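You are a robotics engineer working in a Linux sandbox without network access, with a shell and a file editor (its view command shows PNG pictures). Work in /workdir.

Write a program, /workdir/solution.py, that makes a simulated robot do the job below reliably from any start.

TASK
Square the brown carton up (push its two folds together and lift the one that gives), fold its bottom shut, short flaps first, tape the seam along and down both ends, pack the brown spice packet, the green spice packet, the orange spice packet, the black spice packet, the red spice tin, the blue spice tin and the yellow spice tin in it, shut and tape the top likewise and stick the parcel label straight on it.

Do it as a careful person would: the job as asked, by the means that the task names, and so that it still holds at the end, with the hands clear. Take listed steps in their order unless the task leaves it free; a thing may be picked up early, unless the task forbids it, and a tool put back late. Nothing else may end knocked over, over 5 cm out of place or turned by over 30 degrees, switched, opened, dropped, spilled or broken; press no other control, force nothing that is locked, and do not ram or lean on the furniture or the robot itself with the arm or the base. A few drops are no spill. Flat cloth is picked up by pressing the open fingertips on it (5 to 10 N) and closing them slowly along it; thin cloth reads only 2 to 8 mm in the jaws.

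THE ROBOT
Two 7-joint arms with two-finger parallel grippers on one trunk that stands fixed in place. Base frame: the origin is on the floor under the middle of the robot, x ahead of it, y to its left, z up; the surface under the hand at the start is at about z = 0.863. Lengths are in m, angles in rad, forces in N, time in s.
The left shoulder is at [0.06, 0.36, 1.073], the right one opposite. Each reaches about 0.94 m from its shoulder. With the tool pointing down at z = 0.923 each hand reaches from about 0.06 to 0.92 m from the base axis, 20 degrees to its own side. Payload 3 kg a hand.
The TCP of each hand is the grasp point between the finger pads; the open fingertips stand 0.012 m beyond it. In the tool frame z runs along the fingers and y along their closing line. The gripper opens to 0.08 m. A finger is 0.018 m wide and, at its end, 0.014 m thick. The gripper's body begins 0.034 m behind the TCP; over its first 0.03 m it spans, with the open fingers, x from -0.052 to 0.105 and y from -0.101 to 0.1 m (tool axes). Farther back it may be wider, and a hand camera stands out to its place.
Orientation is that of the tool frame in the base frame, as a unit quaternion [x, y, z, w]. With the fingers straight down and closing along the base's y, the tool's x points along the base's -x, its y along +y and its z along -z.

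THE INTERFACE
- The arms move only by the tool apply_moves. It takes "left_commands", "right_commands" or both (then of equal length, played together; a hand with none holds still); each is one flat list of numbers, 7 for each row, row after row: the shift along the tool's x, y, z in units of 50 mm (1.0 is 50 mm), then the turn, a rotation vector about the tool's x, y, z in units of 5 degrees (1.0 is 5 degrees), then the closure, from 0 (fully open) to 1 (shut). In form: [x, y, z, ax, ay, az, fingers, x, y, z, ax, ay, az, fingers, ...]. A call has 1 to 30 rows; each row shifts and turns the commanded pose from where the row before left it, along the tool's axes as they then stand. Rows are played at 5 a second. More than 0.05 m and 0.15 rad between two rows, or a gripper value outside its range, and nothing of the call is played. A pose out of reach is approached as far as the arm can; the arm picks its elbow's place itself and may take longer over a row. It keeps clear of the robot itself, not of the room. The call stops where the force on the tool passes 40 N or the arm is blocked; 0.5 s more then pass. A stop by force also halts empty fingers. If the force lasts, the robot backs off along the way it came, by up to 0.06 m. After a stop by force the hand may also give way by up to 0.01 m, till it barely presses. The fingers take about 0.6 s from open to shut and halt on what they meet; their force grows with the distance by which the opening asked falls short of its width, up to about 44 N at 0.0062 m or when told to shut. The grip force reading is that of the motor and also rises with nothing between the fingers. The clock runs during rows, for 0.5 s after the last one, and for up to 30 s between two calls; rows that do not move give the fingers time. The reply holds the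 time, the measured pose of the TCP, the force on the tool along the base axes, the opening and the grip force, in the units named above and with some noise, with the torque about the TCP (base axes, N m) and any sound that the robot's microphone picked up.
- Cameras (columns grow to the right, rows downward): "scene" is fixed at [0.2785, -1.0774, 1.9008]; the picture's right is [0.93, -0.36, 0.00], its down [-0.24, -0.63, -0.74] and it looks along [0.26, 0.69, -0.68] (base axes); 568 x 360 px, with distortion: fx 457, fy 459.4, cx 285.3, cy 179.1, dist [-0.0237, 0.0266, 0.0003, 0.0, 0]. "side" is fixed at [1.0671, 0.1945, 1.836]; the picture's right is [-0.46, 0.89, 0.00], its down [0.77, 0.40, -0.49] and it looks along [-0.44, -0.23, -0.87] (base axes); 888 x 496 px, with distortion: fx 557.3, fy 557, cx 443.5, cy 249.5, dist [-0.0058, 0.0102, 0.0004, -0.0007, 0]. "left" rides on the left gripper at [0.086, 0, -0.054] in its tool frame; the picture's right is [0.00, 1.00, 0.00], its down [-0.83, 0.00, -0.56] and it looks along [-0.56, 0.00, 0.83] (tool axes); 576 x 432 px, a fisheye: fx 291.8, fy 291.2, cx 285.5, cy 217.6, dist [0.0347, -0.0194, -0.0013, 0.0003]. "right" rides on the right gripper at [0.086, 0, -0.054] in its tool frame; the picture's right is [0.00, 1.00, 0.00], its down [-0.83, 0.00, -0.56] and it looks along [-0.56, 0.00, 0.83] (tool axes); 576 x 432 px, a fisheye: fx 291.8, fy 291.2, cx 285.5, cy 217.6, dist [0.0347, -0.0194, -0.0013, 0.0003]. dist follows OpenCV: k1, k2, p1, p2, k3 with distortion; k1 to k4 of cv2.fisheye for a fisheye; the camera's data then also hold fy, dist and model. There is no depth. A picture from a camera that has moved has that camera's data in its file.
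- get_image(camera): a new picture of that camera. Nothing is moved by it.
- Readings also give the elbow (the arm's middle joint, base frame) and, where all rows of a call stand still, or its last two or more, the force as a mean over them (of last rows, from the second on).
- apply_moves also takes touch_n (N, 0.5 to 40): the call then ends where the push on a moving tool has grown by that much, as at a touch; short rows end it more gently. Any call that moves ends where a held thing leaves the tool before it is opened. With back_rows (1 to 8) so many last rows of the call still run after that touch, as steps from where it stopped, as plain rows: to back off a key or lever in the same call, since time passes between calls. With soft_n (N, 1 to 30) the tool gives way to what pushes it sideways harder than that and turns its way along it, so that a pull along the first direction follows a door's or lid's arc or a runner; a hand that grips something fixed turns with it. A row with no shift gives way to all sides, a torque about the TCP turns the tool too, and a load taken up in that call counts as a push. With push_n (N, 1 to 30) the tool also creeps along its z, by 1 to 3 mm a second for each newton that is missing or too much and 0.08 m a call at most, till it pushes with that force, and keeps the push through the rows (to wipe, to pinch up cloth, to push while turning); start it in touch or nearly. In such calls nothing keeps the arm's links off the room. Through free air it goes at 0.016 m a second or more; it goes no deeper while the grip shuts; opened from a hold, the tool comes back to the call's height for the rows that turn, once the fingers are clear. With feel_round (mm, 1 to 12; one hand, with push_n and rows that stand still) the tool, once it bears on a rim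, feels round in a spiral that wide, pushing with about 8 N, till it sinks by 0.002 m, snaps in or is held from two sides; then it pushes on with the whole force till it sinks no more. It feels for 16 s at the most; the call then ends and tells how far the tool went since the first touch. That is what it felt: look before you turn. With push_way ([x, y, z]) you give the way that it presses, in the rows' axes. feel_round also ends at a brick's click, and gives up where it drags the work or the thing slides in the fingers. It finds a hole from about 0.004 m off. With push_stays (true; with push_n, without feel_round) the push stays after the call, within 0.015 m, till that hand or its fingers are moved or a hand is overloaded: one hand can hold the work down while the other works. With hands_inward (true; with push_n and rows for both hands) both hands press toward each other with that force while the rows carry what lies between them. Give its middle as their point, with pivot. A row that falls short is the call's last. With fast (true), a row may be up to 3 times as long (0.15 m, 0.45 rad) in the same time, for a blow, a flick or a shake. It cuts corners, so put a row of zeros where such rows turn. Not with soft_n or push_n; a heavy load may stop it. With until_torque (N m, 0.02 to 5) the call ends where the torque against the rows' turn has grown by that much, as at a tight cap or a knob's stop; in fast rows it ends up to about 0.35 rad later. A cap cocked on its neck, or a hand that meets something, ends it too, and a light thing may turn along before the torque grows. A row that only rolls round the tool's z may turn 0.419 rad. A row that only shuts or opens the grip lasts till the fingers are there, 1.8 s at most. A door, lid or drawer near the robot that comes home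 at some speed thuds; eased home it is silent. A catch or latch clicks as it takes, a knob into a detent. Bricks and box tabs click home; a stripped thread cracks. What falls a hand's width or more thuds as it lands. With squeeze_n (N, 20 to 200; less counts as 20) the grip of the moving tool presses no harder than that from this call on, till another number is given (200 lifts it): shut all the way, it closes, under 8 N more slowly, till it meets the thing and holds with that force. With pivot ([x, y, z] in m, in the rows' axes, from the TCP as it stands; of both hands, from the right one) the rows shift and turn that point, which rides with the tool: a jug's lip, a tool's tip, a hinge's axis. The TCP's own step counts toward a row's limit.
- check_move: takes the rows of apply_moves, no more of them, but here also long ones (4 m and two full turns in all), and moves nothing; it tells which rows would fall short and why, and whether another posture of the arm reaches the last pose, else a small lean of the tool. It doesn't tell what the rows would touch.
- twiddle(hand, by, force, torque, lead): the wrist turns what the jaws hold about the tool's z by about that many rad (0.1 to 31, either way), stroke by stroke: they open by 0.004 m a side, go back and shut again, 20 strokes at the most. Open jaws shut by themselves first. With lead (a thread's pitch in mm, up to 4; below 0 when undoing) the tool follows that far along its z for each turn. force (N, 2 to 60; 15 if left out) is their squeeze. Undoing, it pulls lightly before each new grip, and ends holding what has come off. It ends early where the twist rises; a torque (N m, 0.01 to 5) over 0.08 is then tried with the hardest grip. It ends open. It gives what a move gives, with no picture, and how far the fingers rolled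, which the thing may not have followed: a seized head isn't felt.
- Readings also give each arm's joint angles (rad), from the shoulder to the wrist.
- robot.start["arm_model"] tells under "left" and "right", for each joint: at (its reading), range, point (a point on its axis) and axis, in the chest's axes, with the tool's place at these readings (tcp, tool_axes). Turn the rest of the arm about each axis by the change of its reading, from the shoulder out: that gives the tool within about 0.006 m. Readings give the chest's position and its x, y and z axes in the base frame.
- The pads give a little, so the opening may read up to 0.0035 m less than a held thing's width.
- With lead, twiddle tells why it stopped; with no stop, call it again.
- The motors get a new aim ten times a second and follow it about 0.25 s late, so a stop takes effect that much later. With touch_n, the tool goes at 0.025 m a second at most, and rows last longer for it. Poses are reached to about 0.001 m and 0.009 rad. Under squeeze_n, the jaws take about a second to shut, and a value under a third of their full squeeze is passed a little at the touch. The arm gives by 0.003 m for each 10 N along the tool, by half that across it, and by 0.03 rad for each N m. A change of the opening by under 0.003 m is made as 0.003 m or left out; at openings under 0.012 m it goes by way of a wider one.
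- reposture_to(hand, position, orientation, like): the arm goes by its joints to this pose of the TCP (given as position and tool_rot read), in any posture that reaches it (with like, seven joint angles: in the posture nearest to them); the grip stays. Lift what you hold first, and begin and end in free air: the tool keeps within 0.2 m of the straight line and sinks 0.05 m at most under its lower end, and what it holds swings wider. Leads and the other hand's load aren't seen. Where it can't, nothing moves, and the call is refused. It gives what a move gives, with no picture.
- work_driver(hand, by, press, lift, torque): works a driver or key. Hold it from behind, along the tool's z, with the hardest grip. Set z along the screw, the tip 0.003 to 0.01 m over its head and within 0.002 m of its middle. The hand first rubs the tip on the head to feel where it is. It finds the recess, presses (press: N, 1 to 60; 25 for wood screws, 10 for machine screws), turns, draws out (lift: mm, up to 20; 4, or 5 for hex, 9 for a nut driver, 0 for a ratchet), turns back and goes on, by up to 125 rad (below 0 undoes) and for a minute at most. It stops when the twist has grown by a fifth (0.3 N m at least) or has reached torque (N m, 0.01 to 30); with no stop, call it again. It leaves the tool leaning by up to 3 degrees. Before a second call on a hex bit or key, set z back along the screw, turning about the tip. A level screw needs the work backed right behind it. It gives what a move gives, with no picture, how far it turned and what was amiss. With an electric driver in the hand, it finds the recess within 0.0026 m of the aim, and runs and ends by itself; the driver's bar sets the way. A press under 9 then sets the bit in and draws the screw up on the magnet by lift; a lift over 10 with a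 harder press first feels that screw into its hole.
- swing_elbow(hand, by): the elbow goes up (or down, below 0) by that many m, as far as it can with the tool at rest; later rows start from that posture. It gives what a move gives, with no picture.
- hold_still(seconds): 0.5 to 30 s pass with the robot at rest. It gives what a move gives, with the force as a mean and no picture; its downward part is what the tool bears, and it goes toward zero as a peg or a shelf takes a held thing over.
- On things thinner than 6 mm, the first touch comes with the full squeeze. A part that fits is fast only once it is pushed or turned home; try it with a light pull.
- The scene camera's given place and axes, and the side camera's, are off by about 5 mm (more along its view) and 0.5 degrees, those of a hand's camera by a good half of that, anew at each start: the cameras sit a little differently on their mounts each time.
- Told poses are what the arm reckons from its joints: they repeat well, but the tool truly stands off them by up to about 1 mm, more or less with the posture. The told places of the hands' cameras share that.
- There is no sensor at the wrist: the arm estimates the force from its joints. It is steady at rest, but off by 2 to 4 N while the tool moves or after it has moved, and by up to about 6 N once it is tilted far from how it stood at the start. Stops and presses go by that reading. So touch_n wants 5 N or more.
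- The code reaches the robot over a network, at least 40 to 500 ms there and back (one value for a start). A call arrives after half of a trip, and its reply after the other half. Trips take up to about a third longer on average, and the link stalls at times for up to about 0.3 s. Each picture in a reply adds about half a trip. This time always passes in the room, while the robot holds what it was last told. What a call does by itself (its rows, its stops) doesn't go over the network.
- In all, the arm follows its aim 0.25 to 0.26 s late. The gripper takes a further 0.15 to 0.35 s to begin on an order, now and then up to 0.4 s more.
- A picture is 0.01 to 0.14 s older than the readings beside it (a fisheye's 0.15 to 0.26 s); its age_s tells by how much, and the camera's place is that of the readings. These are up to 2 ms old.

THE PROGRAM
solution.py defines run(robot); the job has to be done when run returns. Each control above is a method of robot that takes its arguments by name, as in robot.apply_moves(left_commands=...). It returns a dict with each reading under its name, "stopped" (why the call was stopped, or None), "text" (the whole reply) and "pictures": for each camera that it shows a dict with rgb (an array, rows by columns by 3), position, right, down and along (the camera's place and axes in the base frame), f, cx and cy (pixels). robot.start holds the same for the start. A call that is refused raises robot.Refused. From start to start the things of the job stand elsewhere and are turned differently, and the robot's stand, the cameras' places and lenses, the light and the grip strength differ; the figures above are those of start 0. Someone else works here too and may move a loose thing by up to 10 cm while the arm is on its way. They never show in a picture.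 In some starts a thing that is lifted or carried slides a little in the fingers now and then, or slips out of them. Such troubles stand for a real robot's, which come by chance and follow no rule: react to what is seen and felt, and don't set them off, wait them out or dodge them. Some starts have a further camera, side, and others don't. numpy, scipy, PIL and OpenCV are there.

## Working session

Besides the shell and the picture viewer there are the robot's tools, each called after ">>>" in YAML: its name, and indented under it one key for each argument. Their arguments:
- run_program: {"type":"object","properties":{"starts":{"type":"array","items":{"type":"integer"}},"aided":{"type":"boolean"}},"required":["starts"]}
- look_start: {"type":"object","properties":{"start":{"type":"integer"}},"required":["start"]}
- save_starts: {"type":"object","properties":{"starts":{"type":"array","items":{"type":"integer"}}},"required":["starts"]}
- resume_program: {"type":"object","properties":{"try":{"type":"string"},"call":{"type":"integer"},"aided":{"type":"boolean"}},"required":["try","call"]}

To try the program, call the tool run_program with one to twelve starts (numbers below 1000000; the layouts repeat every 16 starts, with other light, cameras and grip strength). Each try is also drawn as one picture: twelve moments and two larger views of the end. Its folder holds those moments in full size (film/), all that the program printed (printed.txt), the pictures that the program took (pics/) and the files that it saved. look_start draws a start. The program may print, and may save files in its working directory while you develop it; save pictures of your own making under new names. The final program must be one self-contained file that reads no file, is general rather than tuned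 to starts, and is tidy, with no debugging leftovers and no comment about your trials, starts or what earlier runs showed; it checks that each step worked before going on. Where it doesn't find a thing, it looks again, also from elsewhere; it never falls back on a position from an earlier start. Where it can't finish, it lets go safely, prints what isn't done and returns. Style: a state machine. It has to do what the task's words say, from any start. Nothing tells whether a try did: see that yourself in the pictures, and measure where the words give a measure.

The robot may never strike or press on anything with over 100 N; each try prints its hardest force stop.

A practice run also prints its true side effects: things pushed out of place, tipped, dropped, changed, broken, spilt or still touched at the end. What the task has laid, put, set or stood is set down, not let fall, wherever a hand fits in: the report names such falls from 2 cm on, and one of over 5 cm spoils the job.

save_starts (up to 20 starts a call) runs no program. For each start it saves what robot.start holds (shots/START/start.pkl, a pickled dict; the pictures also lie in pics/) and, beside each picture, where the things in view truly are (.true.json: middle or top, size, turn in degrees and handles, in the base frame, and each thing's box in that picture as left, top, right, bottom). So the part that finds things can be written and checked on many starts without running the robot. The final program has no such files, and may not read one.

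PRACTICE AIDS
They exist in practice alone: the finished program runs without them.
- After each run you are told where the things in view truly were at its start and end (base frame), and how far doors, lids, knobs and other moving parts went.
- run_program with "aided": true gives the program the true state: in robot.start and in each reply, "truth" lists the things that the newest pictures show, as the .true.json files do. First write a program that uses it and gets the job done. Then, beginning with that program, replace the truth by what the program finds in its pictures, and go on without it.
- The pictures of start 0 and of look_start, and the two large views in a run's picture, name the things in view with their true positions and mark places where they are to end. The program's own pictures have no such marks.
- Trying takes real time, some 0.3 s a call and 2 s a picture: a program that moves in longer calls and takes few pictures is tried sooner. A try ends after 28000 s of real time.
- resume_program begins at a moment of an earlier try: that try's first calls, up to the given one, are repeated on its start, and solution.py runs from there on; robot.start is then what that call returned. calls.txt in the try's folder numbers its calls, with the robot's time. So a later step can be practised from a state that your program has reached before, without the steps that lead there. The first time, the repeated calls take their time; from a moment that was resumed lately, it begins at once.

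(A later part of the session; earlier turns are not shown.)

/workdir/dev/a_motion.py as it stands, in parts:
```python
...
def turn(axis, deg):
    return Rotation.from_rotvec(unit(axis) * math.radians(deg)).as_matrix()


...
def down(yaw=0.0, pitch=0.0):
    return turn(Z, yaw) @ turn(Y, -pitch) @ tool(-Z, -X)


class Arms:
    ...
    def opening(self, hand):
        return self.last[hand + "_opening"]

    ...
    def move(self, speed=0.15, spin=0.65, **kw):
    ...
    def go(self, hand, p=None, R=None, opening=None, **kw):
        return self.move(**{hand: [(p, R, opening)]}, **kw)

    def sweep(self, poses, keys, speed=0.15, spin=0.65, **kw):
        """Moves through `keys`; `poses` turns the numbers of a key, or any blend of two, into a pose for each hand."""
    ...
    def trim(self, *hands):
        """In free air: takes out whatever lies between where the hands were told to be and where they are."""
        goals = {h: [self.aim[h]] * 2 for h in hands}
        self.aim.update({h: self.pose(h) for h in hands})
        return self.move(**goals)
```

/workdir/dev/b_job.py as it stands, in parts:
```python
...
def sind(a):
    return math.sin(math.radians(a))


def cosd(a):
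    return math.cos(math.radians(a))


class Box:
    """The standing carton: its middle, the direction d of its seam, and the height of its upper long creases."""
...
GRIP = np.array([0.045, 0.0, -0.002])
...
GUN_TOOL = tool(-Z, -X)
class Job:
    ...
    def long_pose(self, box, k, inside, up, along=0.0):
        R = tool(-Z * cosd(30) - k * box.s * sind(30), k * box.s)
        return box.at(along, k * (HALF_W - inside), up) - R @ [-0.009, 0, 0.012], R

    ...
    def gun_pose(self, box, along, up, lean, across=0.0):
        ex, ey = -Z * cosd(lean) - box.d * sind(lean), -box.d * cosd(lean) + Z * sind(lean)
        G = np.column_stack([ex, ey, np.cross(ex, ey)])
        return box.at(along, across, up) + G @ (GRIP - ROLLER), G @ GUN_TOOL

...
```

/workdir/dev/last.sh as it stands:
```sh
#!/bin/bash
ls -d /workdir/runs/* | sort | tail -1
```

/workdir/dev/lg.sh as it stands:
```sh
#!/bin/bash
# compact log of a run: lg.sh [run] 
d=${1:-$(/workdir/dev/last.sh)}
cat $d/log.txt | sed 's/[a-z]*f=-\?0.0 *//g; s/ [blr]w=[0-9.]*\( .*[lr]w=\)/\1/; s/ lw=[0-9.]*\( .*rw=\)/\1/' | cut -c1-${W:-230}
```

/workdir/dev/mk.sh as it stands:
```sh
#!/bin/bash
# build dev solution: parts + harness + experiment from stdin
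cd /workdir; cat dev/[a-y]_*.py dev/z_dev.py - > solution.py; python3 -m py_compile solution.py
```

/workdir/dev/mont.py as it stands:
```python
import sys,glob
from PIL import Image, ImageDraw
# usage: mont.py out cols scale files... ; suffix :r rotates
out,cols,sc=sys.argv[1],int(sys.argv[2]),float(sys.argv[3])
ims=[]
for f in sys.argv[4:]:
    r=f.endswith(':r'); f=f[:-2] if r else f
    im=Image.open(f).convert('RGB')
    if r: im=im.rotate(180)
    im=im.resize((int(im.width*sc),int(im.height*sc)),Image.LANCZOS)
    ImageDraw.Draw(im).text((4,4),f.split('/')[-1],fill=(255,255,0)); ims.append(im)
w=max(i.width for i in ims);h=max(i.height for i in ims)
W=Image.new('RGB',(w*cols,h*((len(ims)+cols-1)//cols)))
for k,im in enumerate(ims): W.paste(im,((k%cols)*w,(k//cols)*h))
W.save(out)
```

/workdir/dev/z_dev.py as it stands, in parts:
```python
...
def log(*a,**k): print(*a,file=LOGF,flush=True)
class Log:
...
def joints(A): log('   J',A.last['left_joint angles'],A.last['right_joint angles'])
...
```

```bash
cd /workdir; tail -20 runs/030_start12/calls.txt; W=220 dev/lg.sh runs/030_start12; tail -20 runs/030_start12/solution.py
```

```text
111 228.5 s apply_moves
112 229.7 s apply_moves
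113 231.9 s apply_moves
114 236.2 s apply_moves
115 238.4 s apply_moves
116 240.5 s apply_moves
117 241.7 s apply_moves
118 242.9 s apply_moves
119 244.0 s apply_moves
120 245.2 s apply_moves
121 249.4 s apply_moves
122 250.7 s apply_moves
123 253.1 s apply_moves
124 253.2 s get_image
125 254.4 s apply_moves
126 255.4 s apply_moves
127 256.3 s apply_moves
128 257.3 s apply_moves
129 259.6 s apply_moves
130 259.7 s get_image
#1  t214 R(0.6658,0.0125,1.3598) F(0.6,-4.6,-6.5) o0.0220 C(0.515,-0.054,0.999) y-9 t90 bbf=90.3 fbf=90.3 lbf=90.0 lw=87.8  
#2  t218 R(0.7803,-0.0055,1.1577) F(3.0,-5.1,-4.5) o0.0220 C(0.515,-0.054,0.999) y-9 t90 bbf=90.3 fbf=90.3 lbf=90.0 lw=87.8  
#3  t219 R(0.7799,-0.0051,1.1549) F(1.4,-2.5,-5.4) o0.0220 C(0.515,-0.054,0.999) y-9 t90 bbf=90.3 fbf=90.3 lbf=90.0 lw=87.8  
   J [-0.442, -0.51, 1.114, 2.421, 0.452, 0.684, 0.206] [0.009, 0.641, 0.361, 1.395, 1.588, 1.07, 1.468]
#4  t223 R(0.7646,-0.0025,1.2226) F(2.6,-3.6,-5.0) o0.0220 C(0.515,-0.054,0.999) y-9 t90 bbf=90.3 fbf=90.3 lbf=90.0 lw=87.8  heard: rip
#5  t225 R(0.6035,0.0226,1.2569) F(1.9,-3.3,-5.3) o0.0220 C(0.515,-0.054,0.999) y-9 t90 bbf=90.3 fbf=90.3 lbf=90.0 lw=87.8  
#6  t226 R(0.6029,0.0224,1.2576) F(0.7,-2.8,-7.0) o0.0220 C(0.515,-0.054,0.999) y-9 t90 bbf=90.3 fbf=90.3 lbf=90.0 lw=87.8  
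#7  t227 R(0.6036,0.0235,1.2561) F(0.2,-3.3,-5.8) o0.0220 C(0.515,-0.054,0.999) y-9 t90 bbf=90.3 fbf=90.3 lbf=90.0 lw=87.8  
#8  t228 R(0.6029,0.0232,1.2559) F(0.5,-3.3,-1.1) o0.0220 C(0.515,-0.054,0.999) y-9 t90 bbf=90.3 fbf=90.3 lbf=90.0 lw=87.8  heard: rip
#9  t230 R(0.6029,0.0232,1.2559) F(0.4,-3.4,-0.4) o0.0220 C(0.515,-0.054,0.999) y-9 t90 bbf=90.3 fbf=90.3 lbf=90.0 lw=87.8  
#10  t232 R(0.5360,0.0338,1.2560) F(2.0,-3.8,1.6) o0.0220 C(0.515,-0.054,0.999) y-9 t90 bbf=90.3 fbf=90.3 lbf=90.0 lw=87.8  heard: rip
#11  t236 L(0.5119,0.0980,1.0667) F(-0.7,-2.7,6.8) o0.0798 C(0.515,-0.054,0.999) y-9 t90 bbf=90.3 bw=92.2 fbf=90.3 lbf=90.0 rbf=90.0  
#12  t238 L(0.5119,0.0981,1.0665) F(-3.1,-3.0,18.8) o0.0798 C(0.515,-0.054,0.999) y-9 t90 bbf=90.3 bw=92.2 fbf=90.3 lbf=90.0 rbf=90.0  
#13  t240 R(0.4391,0.0484,1.2009) F(0.5,-3.8,-6.5) o0.0220 C(0.515,-0.054,0.999) y-9 t90 bbf=90.3 bw=92.3 fbf=90.3 lbf=90.0 rbf=90.0  
#14  t242 R(0.4393,0.0483,1.2010) F(0.5,-3.7,-6.5) o0.0220 C(0.515,-0.054,0.999) y-9 t90 bbf=90.3 bw=92.3 fbf=90.3 lbf=90.0 rbf=90.0  
#15  t243 R(0.4382,0.0487,1.1989) F(0.1,-3.0,-4.2) o0.0220 C(0.515,-0.054,0.999) y-9 t90 bbf=90.3 bw=92.3 fbf=90.3 lbf=90.0 rbf=90.0  
#16  t244 R(0.4384,0.0490,1.1963) F(0.1,-2.9,-0.7) o0.0220 C(0.515,-0.054,0.999) y-9 t90 bbf=90.3 bw=92.3 fbf=90.3 lbf=90.0 rbf=90.0  
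#17  t245 R(0.4385,0.0489,1.1957) F(0.3,-4.0,1.5) o0.0220 C(0.515,-0.054,0.999) y-9 t90 bbf=90.3 bw=92.3 fbf=90.3 lbf=90.0 rbf=90.0  
#18  t249 R(0.2796,0.0745,1.1953) F(1.8,-4.4,0.8) o0.0220 C(0.515,-0.054,0.999) y-9 t90 bbf=90.3 bw=92.3 fbf=90.3 lbf=90.0 rbf=90.0  heard: rip, rip, rip
#19  t251 R(0.2655,0.0768,1.1862) F(0.0,-3.0,4.0) o0.0227 C(0.515,-0.054,0.999) y-9 t90 bbf=90.3 bw=92.3 fbf=90.3 lbf=90.0 rbf=90.0  
   J [0.077, -0.115, 0.302, 2.267, 0.677, 0.977, -1.737] [0.33, -0.764, 0.688, 2.731, 2.494, 0.895, -0.054]
#20  t253 R(0.2658,0.0768,1.1278) F(-1.1,-2.6,6.5) o0.0301 C(0.515,-0.054,0.999) y-9 t90 bbf=90.3 bw=92.3 fbf=90.3 lbf=90.0 rbf=90.0  heard: rip
   J [0.077, -0.115, 0.302, 2.267, 0.677, 0.977, -1.737] [0.288, -0.661, 0.759, 2.794, 2.613, 0.998, -0.251]
#21 img scene C(0.515,-0.054,0.999) y-9 t90 bbf=90.3 bw=92.3 fbf=90.3 lbf=90.0 rbf=90.0
#22  t254 R(0.2840,0.0740,1.1462) F(-1.4,-2.4,9.2) o0.0311 C(0.515,-0.054,0.999) y-9 t90 bbf=90.3 bw=92.3 fbf=90.3 lbf=90.0 rbf=90.0  
#23  t255 R(0.3015,0.0717,1.1587) F(-0.1,-2.2,9.1) o0.0318 C(0.515,-0.054,0.999) y-9 t90 bbf=90.3 bw=92.3 fbf=90.3 lbf=90.0 rbf=90.0  heard: rip
#24  t256 R(0.3176,0.0689,1.1701) F(-0.9,-2.9,11.4) o0.0329 C(0.515,-0.054,0.999) y-9 t90 bbf=90.3 bw=92.3 fbf=90.3 lbf=90.0 rbf=90.0  
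#25  t257 R(0.3363,0.0665,1.1791) F(-1.8,-2.0,15.5) o0.0343 C(0.515,-0.054,0.999) y-9 t90 bbf=90.3 bw=92.3 fbf=90.3 lbf=90.0 rbf=90.0  heard: rip
#26  t260 R(0.2681,0.0763,1.2677) F(0.9,-3.7,-7.8) o0.0231 C(0.515,-0.054,0.999) y-9 t90 bbf=90.3 bw=92.3 fbf=90.3 lbf=90.0 rbf=90.0  heard: rip
#27 img scene C(0.515,-0.054,0.999) y-9 t90 bbf=90.3 bw=92.3 fbf=90.3 lbf=90.0 rbf=90.0
                return r
            hs=[h for h in HANDS if h+'_commands' in kw or kw.get('hand')==h] or list(HANDS)
            o='#%d %s t%.0f'%(s.n,'' if name=='apply_moves' else name,r.get('t',0))
            if 'left_position' in r:
                for h in hs: o+=' %s%s F%s o%.4f'%(h[0].upper(),f3(r[h+'_position'],4),f3(r[h+'_ft_force'],1),r[h+'_opening'])
            if not s.quiet or r.get('stopped'): log(o,s.brief(),'STOP:'+str(r['stopped'])[:110] if r.get('stopped') else '',' | '.join(extra)[:400],flush=True)
            if s.abort and r.get('stopped') and 'touch_n' not in kw:
                s._r.get_image(camera='scene'); raise RuntimeError('stop')
            return r
        return call

def joints(A): log('   J',A.last['left_joint angles'],A.last['right_joint angles'])
def dump(r):
    for t in r.now:
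        if 'spice' not in t['name']: log('  ',{k:v for k,v in t.items() if k not in('box','moves','shut_open','size','handles','axis')})
def run(robot):
    r=Log(robot); j=Job(r); a=j.arms; a.grip['right']=1.0
    b=Box((0.532,0.0315),170.9,0.187)
    j.tape(b)
    r.get_image(camera='scene')
```

```bash
cd /workdir; dev/mk.sh <<'E'
def run(robot):
    r=Log(robot); j=Job(r); A=j.arms; A.grip['right']=1.0
    box=Box((0.532,0.0315),170.9,0.187)
    def roll(keys, **kw):
        return A.sweep(lambda along, up, lean: {"right": j.gun_pose(box, along, up, lean)}, keys, **kw)
    roll([(0.115,0.009,56),(0.122,0.011,56),(0.13,0.014,56),(0.142,0.010,56),(0.143,-0.010,56)],speed=0.04)
    A.trim('right')
    roll([(0.143,-0.010,56),(0.137,-0.010,56)],speed=0.04)
    roll([(0.137,-0.010,56),(0.134,-0.010,56)],speed=0.04)
    roll([(0.134,-0.010,56),(0.131,-0.010,56)],speed=0.04)
    roll([(0.131,-0.010,56),(0.129,-0.010,56)],speed=0.04)
    roll([(0.129,-0.010,56),(0.129,-0.035,56)],speed=0.04)
    roll([(0.129,-0.035,56),(0.129,-0.06,56)],speed=0.04)
    joints(A)
    r.get_image(camera='scene'); r.get_image(camera='left')
    for a, b in ((56, 48), (48, 42), (42, 36), (36, 30),(30,24),(24,18)):
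        roll([(0.129, -0.06, a), (0.129, -0.06, b)])
        if "snap" in A.last["text"] or A.opening('right')>0.025:
            break
    r.get_image(camera='left')
    roll([(0.129, -0.06, b), (0.16, -0.06, 40), (0.17, 0.05, 40)])
    r.get_image(camera='scene'); r.get_image(camera='left')
E
```

```text
(no output)
```

>>> resume_program:
  try: "runs/030_start12"
  call: 121
  aided: true

```text
start 12: the program ran to its end; ended at 269 s after 20 calls; force stops 0; side effects: parcel back bottom is still touched; parcel gun is still touched; picture: runs/031_start12/film.png
truly, at the start (base frame, m): brown carton middle [0.602, 0.064, 0.865], turned -101.0 degrees; spice packet middle [0.744, 0.444, 0.882], turned 120.0 degrees; brown carton inside top [0.558, 0.072, 0.951], turned -101.0 degrees; spice packet middle [0.47, 0.273, 0.882], turned -100.0 degrees; spice packet middle [0.468, 0.425, 0.882], turned 10.0 degrees; spice packet middle [0.712, 0.275, 0.882], turned -146.0 degrees; spice tin middle [0.392, 0.135, 0.882], turned -170.0 degrees; spice tin middle [0.362, 0.234, 0.882], turned -122.0 degrees; spice tin middle [0.604, 0.298, 0.882], turned -111.0 degrees; parcel label middle [0.671, -0.505, 0.938], turned -93.0 degrees; brown carton back top flap middle [0.663, -0.12, 0.875], turned to 0.0 degrees (shut 90.0, open 0.0); brown carton back wall middle [0.571, -0.103, 0.875], turned to 178.0 degrees (shut 90.0, open 0.0); brown carton right top flap middle [0.653, -0.154, 0.868], turned to -0.0 degrees (shut 90.0, open 0.0); brown carton front top flap middle [0.694, 0.047, 0.865], turned to 0.0 degrees (shut 90.0, open 0.0); brown carton back bottom flap middle [0.479, -0.086, 0.875], turned to 0.0 degrees (shut 90.0, open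 0.0); brown carton left top flap middle [0.697, 0.082, 0.872], turned to 0.0 degrees (shut 90.0, open 0.0)
truly, at the end (base frame, m): brown carton middle [0.524, -0.054, 0.999], turned -8.0 degrees; spice packet middle [0.744, 0.444, 0.882], turned 120.0 degrees; brown carton inside top [0.537, 0.032, 1.044], turned -8.0 degrees; spice packet middle [0.47, 0.273, 0.882], turned -100.0 degrees; spice packet middle [0.468, 0.425, 0.882], turned 10.0 degrees; spice packet middle [0.712, 0.275, 0.882], turned -146.0 degrees; spice tin middle [0.392, 0.135, 0.882], turned -170.0 degrees; spice tin middle [0.362, 0.234, 0.882], turned -122.0 degrees; spice tin middle [0.604, 0.298, 0.882], turned -111.0 degrees; parcel label middle [0.671, -0.505, 0.938], turned -93.0 degrees; brown carton back bottom flap middle [0.545, 0.075, 1.05], turned to 90.3 degrees (shut 90.0, open 0.0); brown carton back wall middle [0.551, 0.117, 0.999], turned to 90.8 degrees (shut 90.0, open 0.0); red tape gun middle [0.311, 0.066, 1.235], turned -11.0 degrees; brown carton left bottom flap middle [0.46, 0.042, 1.046], turned to 90.0 degrees (shut 90.0, open 0.0); brown carton front bottom flap middle [0.53, -0.012, 1.05], turned to 90.3 degrees (shut 90.0, open 0.0); brown carton left wall middle [0.417, 0.049, 0.999], turned to 89.2 degrees (shut 90.0, open 0.0)
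truly, parts that move: brown carton back top flap turns from 90 (shut) to 0 (open) degrees: 0 at the start, 0 to 0 on the way, 0 at the end; brown carton back wall turns from 90 (shut) to 0 (open) degrees: 178 at the start, 90.8 to 178 on the way, 90.8 at the end; brown carton right top flap turns from 90 (shut) to 0 (open) degrees: -0 at the start, -0 to -0 on the way, -0 at the end; brown carton front top flap turns from 90 (shut) to 0 (open) degrees: 0 at the start, 0 to 0 on the way, 0 at the end; brown carton back bottom flap turns from 90 (shut) to 0 (open) degrees: 0 at the start, 0 to 90.3 on the way, 90.3 at the end; brown carton left top flap turns from 90 (shut) to 0 (open) degrees: 0 at the start, 0 to 0 on the way, 0 at the end; brown carton left bottom flap turns from 90 (shut) to 0 (open) degrees: 90 at the start, 90 to 90 on the way, 90 at the end; brown carton front bottom flap turns from 90 (shut) to 0 (open) degrees: 90.3 at the start, 90.2 to 90.3 on the way, 90.3 at the end
```

```bash
cd /workdir; W=220 dev/lg.sh; ls runs/031_start12/pics
```

```text
#1  t252 R(0.2534,0.0786,1.1725) F(1.3,-3.4,-6.5) o0.0220 C(0.515,-0.054,0.999) y-9 t90 bbf=90.3 bw=92.3 fbf=90.3 lbf=90.0 rbf=90.0  
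#2  t253 R(0.2528,0.0783,1.1734) F(0.0,-3.9,-5.7) o0.0220 C(0.515,-0.054,0.999) y-9 t90 bbf=90.3 bw=92.3 fbf=90.3 lbf=90.0 rbf=90.0  
#3  t254 R(0.2583,0.0774,1.1729) F(-1.2,-2.2,-7.6) o0.0220 C(0.515,-0.054,0.999) y-9 t90 bbf=90.3 bw=92.3 fbf=90.3 lbf=90.0 rbf=90.0  
#4  t255 R(0.2602,0.0775,1.1734) F(-3.6,-1.6,-6.9) o0.0220 C(0.515,-0.054,0.999) y-9 t90 bbf=90.3 bw=92.3 fbf=90.2 lbf=90.0 rbf=90.0  heard: rip
#5  t256 R(0.2629,0.0772,1.1737) F(-6.0,-1.9,-6.4) o0.0220 C(0.516,-0.054,0.999) y-9 t90 bbf=90.3 bw=92.3 fbf=90.2 lbf=90.0 rbf=90.0  
#6  t257 R(0.2647,0.0766,1.1735) F(-4.9,-3.4,-5.6) o0.0224 C(0.516,-0.054,0.999) y-9 t90 bbf=90.3 bw=92.3 fbf=90.2 lbf=90.0 rbf=90.0  heard: rip
#7  t258 R(0.2644,0.0774,1.1491) F(-4.1,-2.8,-4.9) o0.0224 C(0.516,-0.054,0.999) y-9 t90 bbf=90.3 bw=92.3 fbf=90.2 lbf=90.0 rbf=90.0  heard: rip
#8  t260 R(0.2647,0.0771,1.1240) F(-4.8,-2.4,-6.9) o0.0224 C(0.516,-0.054,0.999) y-9 t90 bbf=90.3 bw=92.2 fbf=90.2 lbf=90.0 rbf=90.0  
   J [0.077, -0.115, 0.302, 2.265, 0.677, 0.976, -1.735] [0.305, -0.648, 0.747, 2.798, 2.627, 0.995, -0.192]
#9 img scene C(0.516,-0.054,0.999) y-9 t90 bbf=90.3 bw=92.2 fbf=90.2 lbf=90.0 rbf=90.0
#10 img left C(0.516,-0.054,0.999) y-9 t90 bbf=90.3 bw=92.2 fbf=90.2 lbf=90.0 rbf=90.0
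#11  t261 R(0.2854,0.0731,1.1413) F(-2.7,-2.9,-7.5) o0.0224 C(0.516,-0.054,0.999) y-9 t90 bbf=90.3 bw=92.2 fbf=90.2 lbf=90.0 rbf=90.0  
#12  t262 R(0.3000,0.0720,1.1546) F(-8.2,-2.2,-3.0) o0.0224 C(0.517,-0.054,0.999) y-9 t90 bbf=90.3 bw=92.2 fbf=90.2 lbf=90.0 rbf=90.0  
#13  t263 R(0.3152,0.0704,1.1662) F(-14.2,-1.2,4.1) o0.0224 C(0.520,-0.054,0.999) y-8 t90 bbf=90.3 bw=92.2 fbf=90.2 lbf=90.0 rbf=90.0  
#14  t264 R(0.3319,0.0680,1.1775) F(-16.3,-1.4,9.9) o0.0231 C(0.521,-0.054,0.999) y-8 t90 bbf=90.3 bw=91.9 fbf=90.2 lbf=90.0 rbf=90.0  
#15  t265 R(0.3502,0.0661,1.1865) F(-16.2,-3.0,15.1) o0.0238 C(0.523,-0.054,0.999) y-8 t90 bbf=90.3 fbf=90.2 lbf=90.0 lw=88.9  
#16  t266 R(0.3703,0.0631,1.1932) F(-15.5,-1.4,23.0) o0.0248 C(0.524,-0.055,0.999) y-8 t90 bbf=90.3 fbf=90.3 lbf=90.0 lw=89.2  
#17 img left C(0.524,-0.055,0.999) y-8 t90 bbf=90.3 fbf=90.3 lbf=90.0 lw=89.2
#18  t269 R(0.2672,0.0754,1.2672) F(1.1,-2.8,-6.4) o0.0227 C(0.524,-0.054,0.999) y-8 t90 bbf=90.3 fbf=90.3 lbf=90.0 lw=89.2  heard: snap
#19 img scene C(0.524,-0.054,0.999) y-8 t90 bbf=90.3 fbf=90.3 lbf=90.0 lw=89.2
#20 img left C(0.524,-0.054,0.999) y-8 t90 bbf=90.3 fbf=90.3 lbf=90.0 lw=89.2
172_scene.json
172_scene.png
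173_left.json
173_left.png
180_left.json
180_left.png
182_scene.json
182_scene.png
183_left.json
183_left.png
```

```bash
cd /workdir; python3 dev/mont.py v/m.png 3 1.0 runs/031_start12/pics/172_scene.png runs/031_start12/pics/173_left.png runs/031_start12/pics/180_left.png runs/031_start12/pics/182_scene.png runs/031_start12/pics/183_left.png; ls runs/031_start12 runs/031_start12/film
```

```text
runs/031_start12:
calls.txt
film
film.png
log.txt
pics
printed.txt
solution.py

runs/031_start12/film:
00_206s.png
01_218s.png
02_218s.png
03_232s.png
04_245s.png
05_245s.png
06_258s.png
07_258s.png
08_260s.png
09_269s.png
10_269s.png
11_269s.png
```

View /workdir/v/m.png

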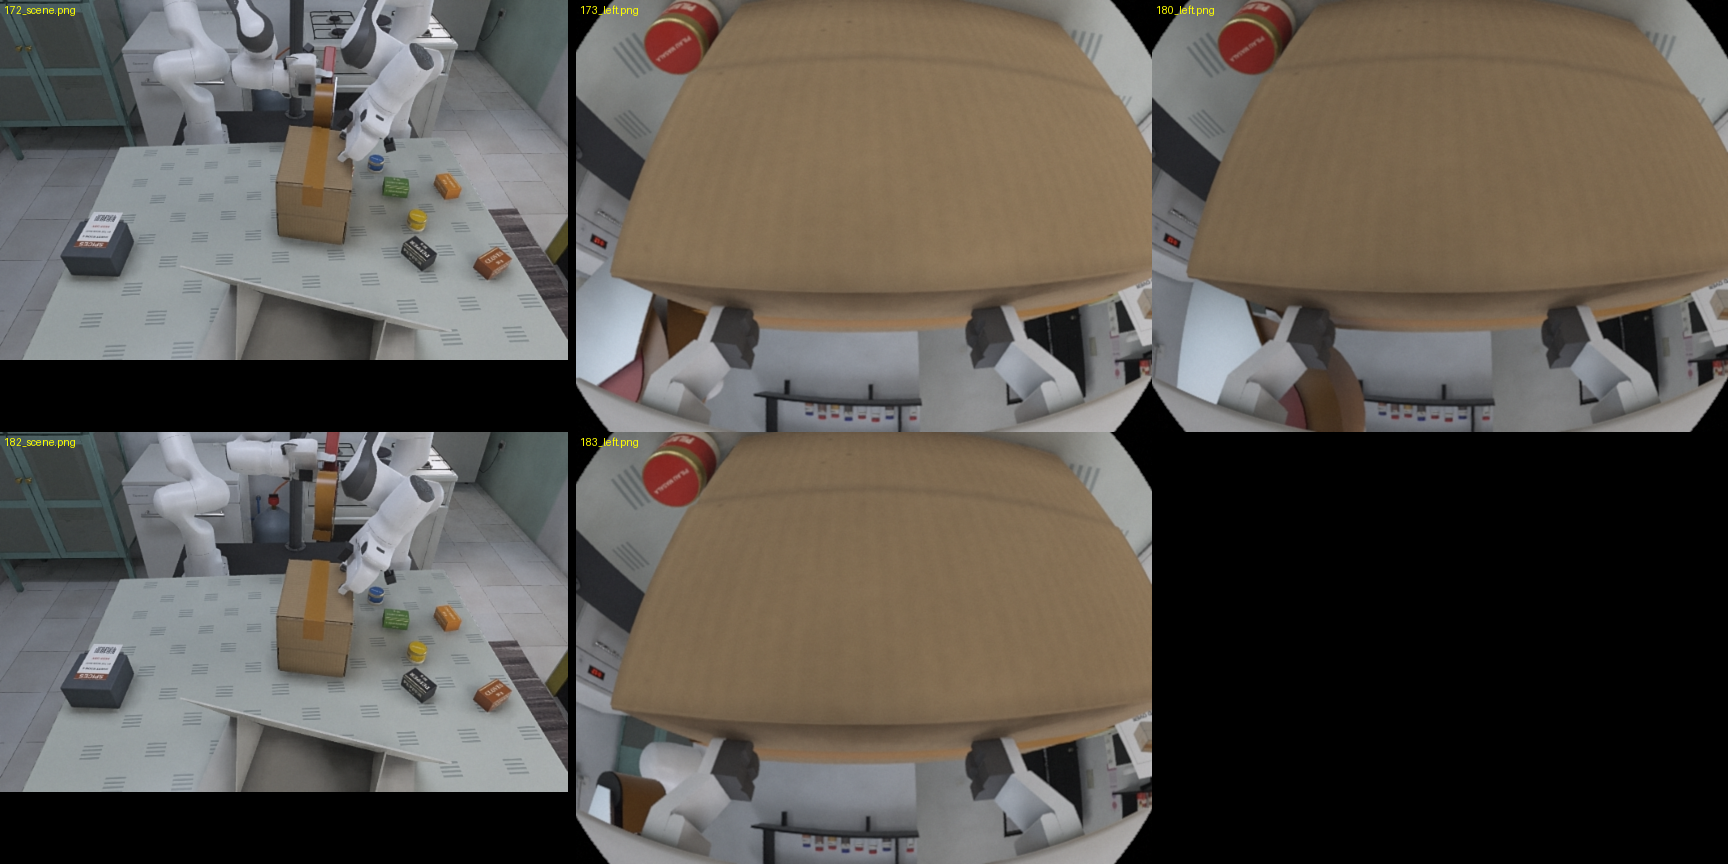

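View /workdir/runs/031_start12/film.png

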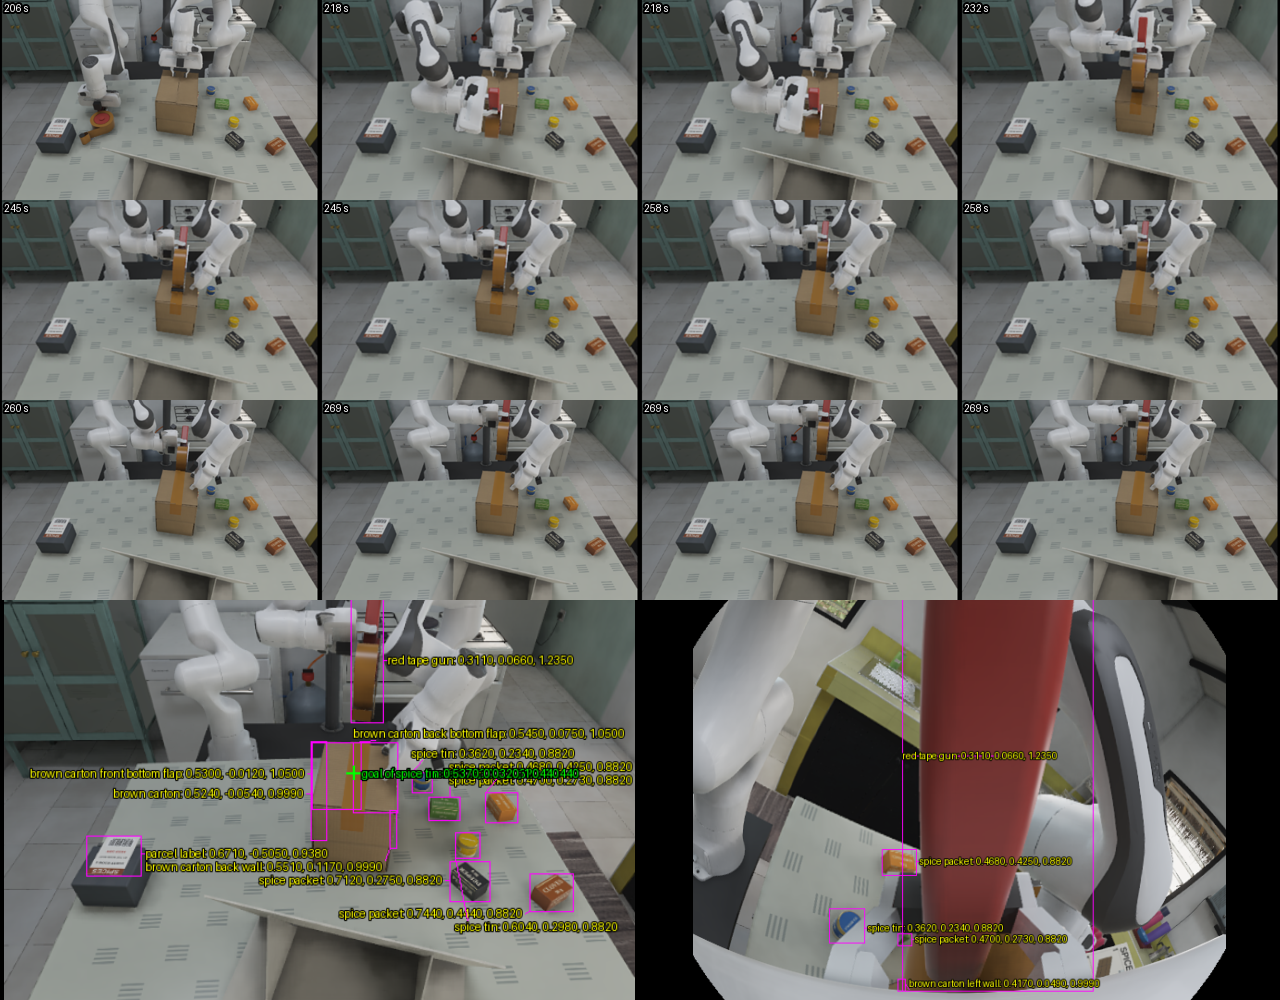

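```bash
cd /workdir; sed -n '/^def run/,$p' runs/028_start12/solution.py; grep -n "" runs/031_start12/calls.txt | sed -n '120,135p'
```

```text
def run(robot):
    r=Log(robot); j=Job(r); a=j.arms
    b=Box((0.532,0.0315),170.9,0.187)
    G=turn(Z,-3.3); o=np.array([0.465,-0.3454,0.892])
    g=o+G@GRIP; R=G@GUN_TOOL
    a.move(right=[(g+[0,0,0.05],R,0.05)]); a.trim('right'); a.go('right',g)
    a.move(right=[(None,None,0.0)]*4)
    a.move(right=[(g+[0,0,0.03],R),(g+[0,0,0.25],R)],speed=0.1)
    j.tape(b)
    r.get_image(camera='scene')
120:120 245.2 s apply_moves
121:121 249.4 s apply_moves
122:122 251.7 s apply_moves
123:123 252.7 s apply_moves
124:124 253.7 s apply_moves
125:125 254.7 s apply_moves
126:126 255.6 s apply_moves
127:127 256.6 s apply_moves
128:128 258.2 s apply_moves
129:129 259.7 s apply_moves
130:130 259.8 s get_image
131:131 259.9 s get_image
132:132 261.1 s apply_moves
133:133 262.1 s apply_moves
134:134 263.1 s apply_moves
135:135 264.0 s apply_moves
```

```bash
cd /workdir; dev/mk.sh <<'E'
def run(robot):
    r=Log(robot); j=Job(r); A=j.arms; A.grip['right']=1.0
    box=Box((0.532,0.0315),170.9,0.187)
    def roll(keys, **kw):
        return A.sweep(lambda along, up, lean: {"right": j.gun_pose(box, along, up, lean)}, keys, **kw)
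    def al(lean,gap): return 0.1235+max(0.012,0.026*cosd(lean)-0.0108*sind(lean))+gap
    keys=[(0.129,-0.06,56),(0.140,-0.062,56),(0.140,-0.075,56),(0.140,-0.088,56)]+[(al(l,0.004),-0.088,l) for l in (44,36,28,20,12)]
    keys+=[(al(12,0.004),u,12) for u in (-0.095,-0.102,-0.11)]
    for a,b in zip(keys,keys[1:]):
        log(b); roll([a,b],speed=0.05)
        if "snap" in A.last["text"] or A.opening('right')>0.025:
            break
    joints(A)
    roll([b, (0.17, b[1], b[2]), (0.18, 0.05, 40)])
    r.get_image(camera='scene')
    G=turn(Z,-3.3); o=np.array([0.465,-0.3454,0.892])
    g=o+G@GRIP; R=G@GUN_TOOL
    A.move(right=[j.gun_pose(box, 0.15, 0.1, 70),([0.45,-0.2,1.25],j.gun_pose(box, 0, 0, 90)[1]),([0.5,-0.33,1.2],R),(g+[0,0,0.03],R)])
    A.trim('right'); A.go('right',g+[0,0,0.001],speed=0.04)
    A.move(right=[(None,None,0.05)]*3+[(g+[0,0,0.15],R)])
    r.get_image(camera='right')
    A.move(left=[j.long_pose(box,1,0.04,0.06,0.03),([0.40,0.15,1.15],down()),([0.30,0.07,1.05],down())])
    r.get_image(camera='left')
    r.get_image(camera='scene')
E
```

```text
(no output)
```

>>> resume_program:
  try: "runs/031_start12"
  call: 129
  aided: true

```text
start 12: the program crashed; ended at 269 s after 8 calls; force stops 1, the hardest at 43 N; side effects: parcel back bottom is still touched; parcel gun is still touched; picture: runs/032_start12/film.png
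truly, at the start (base frame, m): brown carton middle [0.602, 0.064, 0.865], turned -101.0 degrees; spice packet middle [0.744, 0.444, 0.882], turned 120.0 degrees; brown carton inside top [0.558, 0.072, 0.951], turned -101.0 degrees; spice packet middle [0.47, 0.273, 0.882], turned -100.0 degrees; spice packet middle [0.468, 0.425, 0.882], turned 10.0 degrees; spice packet middle [0.712, 0.275, 0.882], turned -146.0 degrees; spice tin middle [0.392, 0.135, 0.882], turned -170.0 degrees; spice tin middle [0.362, 0.234, 0.882], turned -122.0 degrees; spice tin middle [0.604, 0.298, 0.882], turned -111.0 degrees; parcel label middle [0.671, -0.505, 0.938], turned -93.0 degrees; brown carton back top flap middle [0.663, -0.12, 0.875], turned to 0.0 degrees (shut 90.0, open 0.0); brown carton back wall middle [0.571, -0.103, 0.875], turned to 178.0 degrees (shut 90.0, open 0.0); brown carton right top flap middle [0.653, -0.154, 0.868], turned to -0.0 degrees (shut 90.0, open 0.0); brown carton front top flap middle [0.694, 0.047, 0.865], turned to 0.0 degrees (shut 90.0, open 0.0); brown carton back bottom flap middle [0.479, -0.086, 0.875], turned to 0.0 degrees (shut 90.0, open 0.0); brown carton left top flap middle [0.697, 0.082, 0.872], turned to 0.0 degrees (shut 90.0, open 0.0)
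truly, at the end (base frame, m): brown carton middle [0.545, -0.048, 0.999], turned -3.0 degrees; spice packet middle [0.744, 0.444, 0.882], turned 120.0 degrees; brown carton inside top [0.549, 0.039, 1.044], turned -3.0 degrees; spice packet middle [0.47, 0.273, 0.882], turned -100.0 degrees; spice packet middle [0.468, 0.425, 0.882], turned 10.0 degrees; spice packet middle [0.712, 0.275, 0.882], turned -146.0 degrees; spice tin middle [0.392, 0.135, 0.882], turned -170.0 degrees; spice tin middle [0.362, 0.234, 0.882], turned -122.0 degrees; spice tin middle [0.604, 0.298, 0.882], turned -111.0 degrees; parcel label middle [0.671, -0.505, 0.938], turned -93.0 degrees; brown carton back bottom flap middle [0.558, 0.082, 1.05], turned to 90.3 degrees (shut 90.0, open 0.0); brown carton left bottom flap middle [0.474, 0.041, 1.046], turned to 90.0 degrees (shut 90.0, open 0.0); red tape gun middle [0.373, 0.063, 1.12], turned -4.0 degrees; brown carton back wall middle [0.56, 0.125, 0.999], turned to 92.2 degrees (shut 90.0, open 0.0); brown carton front bottom flap middle [0.547, -0.005, 1.05], turned to 90.2 degrees (shut 90.0, open 0.0); brown carton left wall middle [0.431, 0.044, 0.999], turned to 87.8 degrees (shut 90.0, open 0.0)
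truly, parts that move: brown carton back top flap turns from 90 (shut) to 0 (open) degrees: 0 at the start, 0 to 0 on the way, 0 at the end; brown carton back wall turns from 90 (shut) to 0 (open) degrees: 178 at the start, 92.2 to 178 on the way, 92.2 at the end; brown carton right top flap turns from 90 (shut) to 0 (open) degrees: -0 at the start, -0 to -0 on the way, -0 at the end; brown carton front top flap turns from 90 (shut) to 0 (open) degrees: 0 at the start, 0 to 0 on the way, 0 at the end; brown carton back bottom flap turns from 90 (shut) to 0 (open) degrees: 0 at the start, 0 to 90.3 on the way, 90.3 at the end; brown carton left top flap turns from 90 (shut) to 0 (open) degrees: 0 at the start, 0 to 0 on the way, 0 at the end; brown carton left bottom flap turns from 90 (shut) to 0 (open) degrees: 90 at the start, 90 to 90 on the way, 90 at the end; brown carton front bottom flap turns from 90 (shut) to 0 (open) degrees: 90.3 at the start, 90.2 to 90.3 on the way, 90.2 at the end
Traceback (most recent call last):
  File "solution.py", line 299, in run
    log(b); roll([a,b],speed=0.05)
            ~~~~^^^^^^^^^^^^^^^^^^
  File "solution.py", line 294, in roll
    return A.sweep(lambda along, up, lean: {"right": j.gun_pose(box, along, up, lean)}, keys, **kw)
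           ~~~~~~~^^^^^^^^^^^^^^^^^^^^^^^^^^^^^^^^^^^^^^^^^^^^^^^^^^^^^^^^^^^^^^^^^^^^^^^^^^^^^^^^^
  File "solution.py", line 93, in sweep
    return self.move(speed, spin, **{h: [s[h] for s in steps] for h in steps[0]}, **kw)
           ~~~~~~~~~^^^^^^^^^^^^^^^^^^^^^^^^^^^^^^^^^^^^^^^^^^^^^^^^^^^^^^^^^^^^^^^^^^^
  File "solution.py", line 73, in move
    self.last = self.robot.apply_moves(**{h + "_commands": [float(x) for r in rows[h][i:i + 30] for x in r] for h in rows}, **kw)
                ~~~~~~~~~~~~~~~~~~~~~~^^^^^^^^^^^^^^^^^^^^^^^^^^^^^^^^^^^^^^^^^^^^^^^^^^^^^^^^^^^^^^^^^^^^^^^^^^^^^^^^^^^^^^^^^^^
  File "solution.py", line 282, in call
    s._r.get_image(camera='scene'); raise RuntimeError('stop')
                                    ^^^^^^^^^^^^^^^^^^^^^^^^^^
RuntimeError: stop
```

```bash
cd /workdir; W=260 dev/lg.sh; python3 dev/mont.py v/m.png 2 1.5 runs/032_start12/pics/*scene.png runs/032_start12/film/11*.png
```

```text
(0.14, -0.062, 56)
#1  t261 R(0.2583,0.0773,1.1198) F(0.5,-3.8,-7.3) o0.0227 C(0.516,-0.054,0.999) y-9 t90 bbf=90.3 fbf=90.2 lbf=90.0 lw=87.8 rbf=90.0  
(0.14, -0.075, 56)
#2  t262 R(0.2584,0.0770,1.1073) F(0.7,-4.4,-6.1) o0.0227 C(0.516,-0.054,0.999) y-9 t90 bbf=90.3 fbf=90.2 lbf=90.0 lw=87.8 rbf=90.0  
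(0.14, -0.088, 56)
#3  t263 R(0.2582,0.0773,1.0943) F(0.6,-2.8,-5.4) o0.0227 C(0.516,-0.054,0.999) y-9 t90 bbf=90.3 fbf=90.2 lbf=90.0 lw=87.8 rbf=90.0  
(0.1395, -0.088, 44)
#4  t265 R(0.2857,0.0740,1.1220) F(-8.7,-1.9,-3.1) o0.0227 C(0.519,-0.054,0.999) y-9 t90 bbf=90.3 fbf=90.2 lbf=90.0 lw=87.8 rbf=90.0  
(0.1421863611289899, -0.088, 36)
#5  t266 R(0.3014,0.0729,1.1393) F(-21.3,-2.8,4.2) o0.0227 C(0.524,-0.053,0.999) y-8 t90 bbf=90.3 bw=92.2 fbf=90.2 lbf=90.0 rbf=90.0  
(0.1453863445362445, -0.088, 28)
#6  t268 R(0.3230,0.0695,1.1518) F(-18.8,-4.2,8.4) o0.0227 C(0.544,-0.048,0.999) y-3 t90 bbf=90.3 fbf=90.2 lbf=90.0 lw=87.8 rbf=90.0  
(0.1482381905925164, -0.088, 20)
#7  t269 R(0.3400,0.0678,1.1647) F(-2.5,-3.5,-4.3) o0.0224 C(0.545,-0.048,0.999) y-3 t90 bbf=90.3 fbf=90.2 lbf=90.0 lw=87.8 STOP:stopped in row 4 (right hand): the force on the tool passed its limit at 43 N (the readings are from after the 
```

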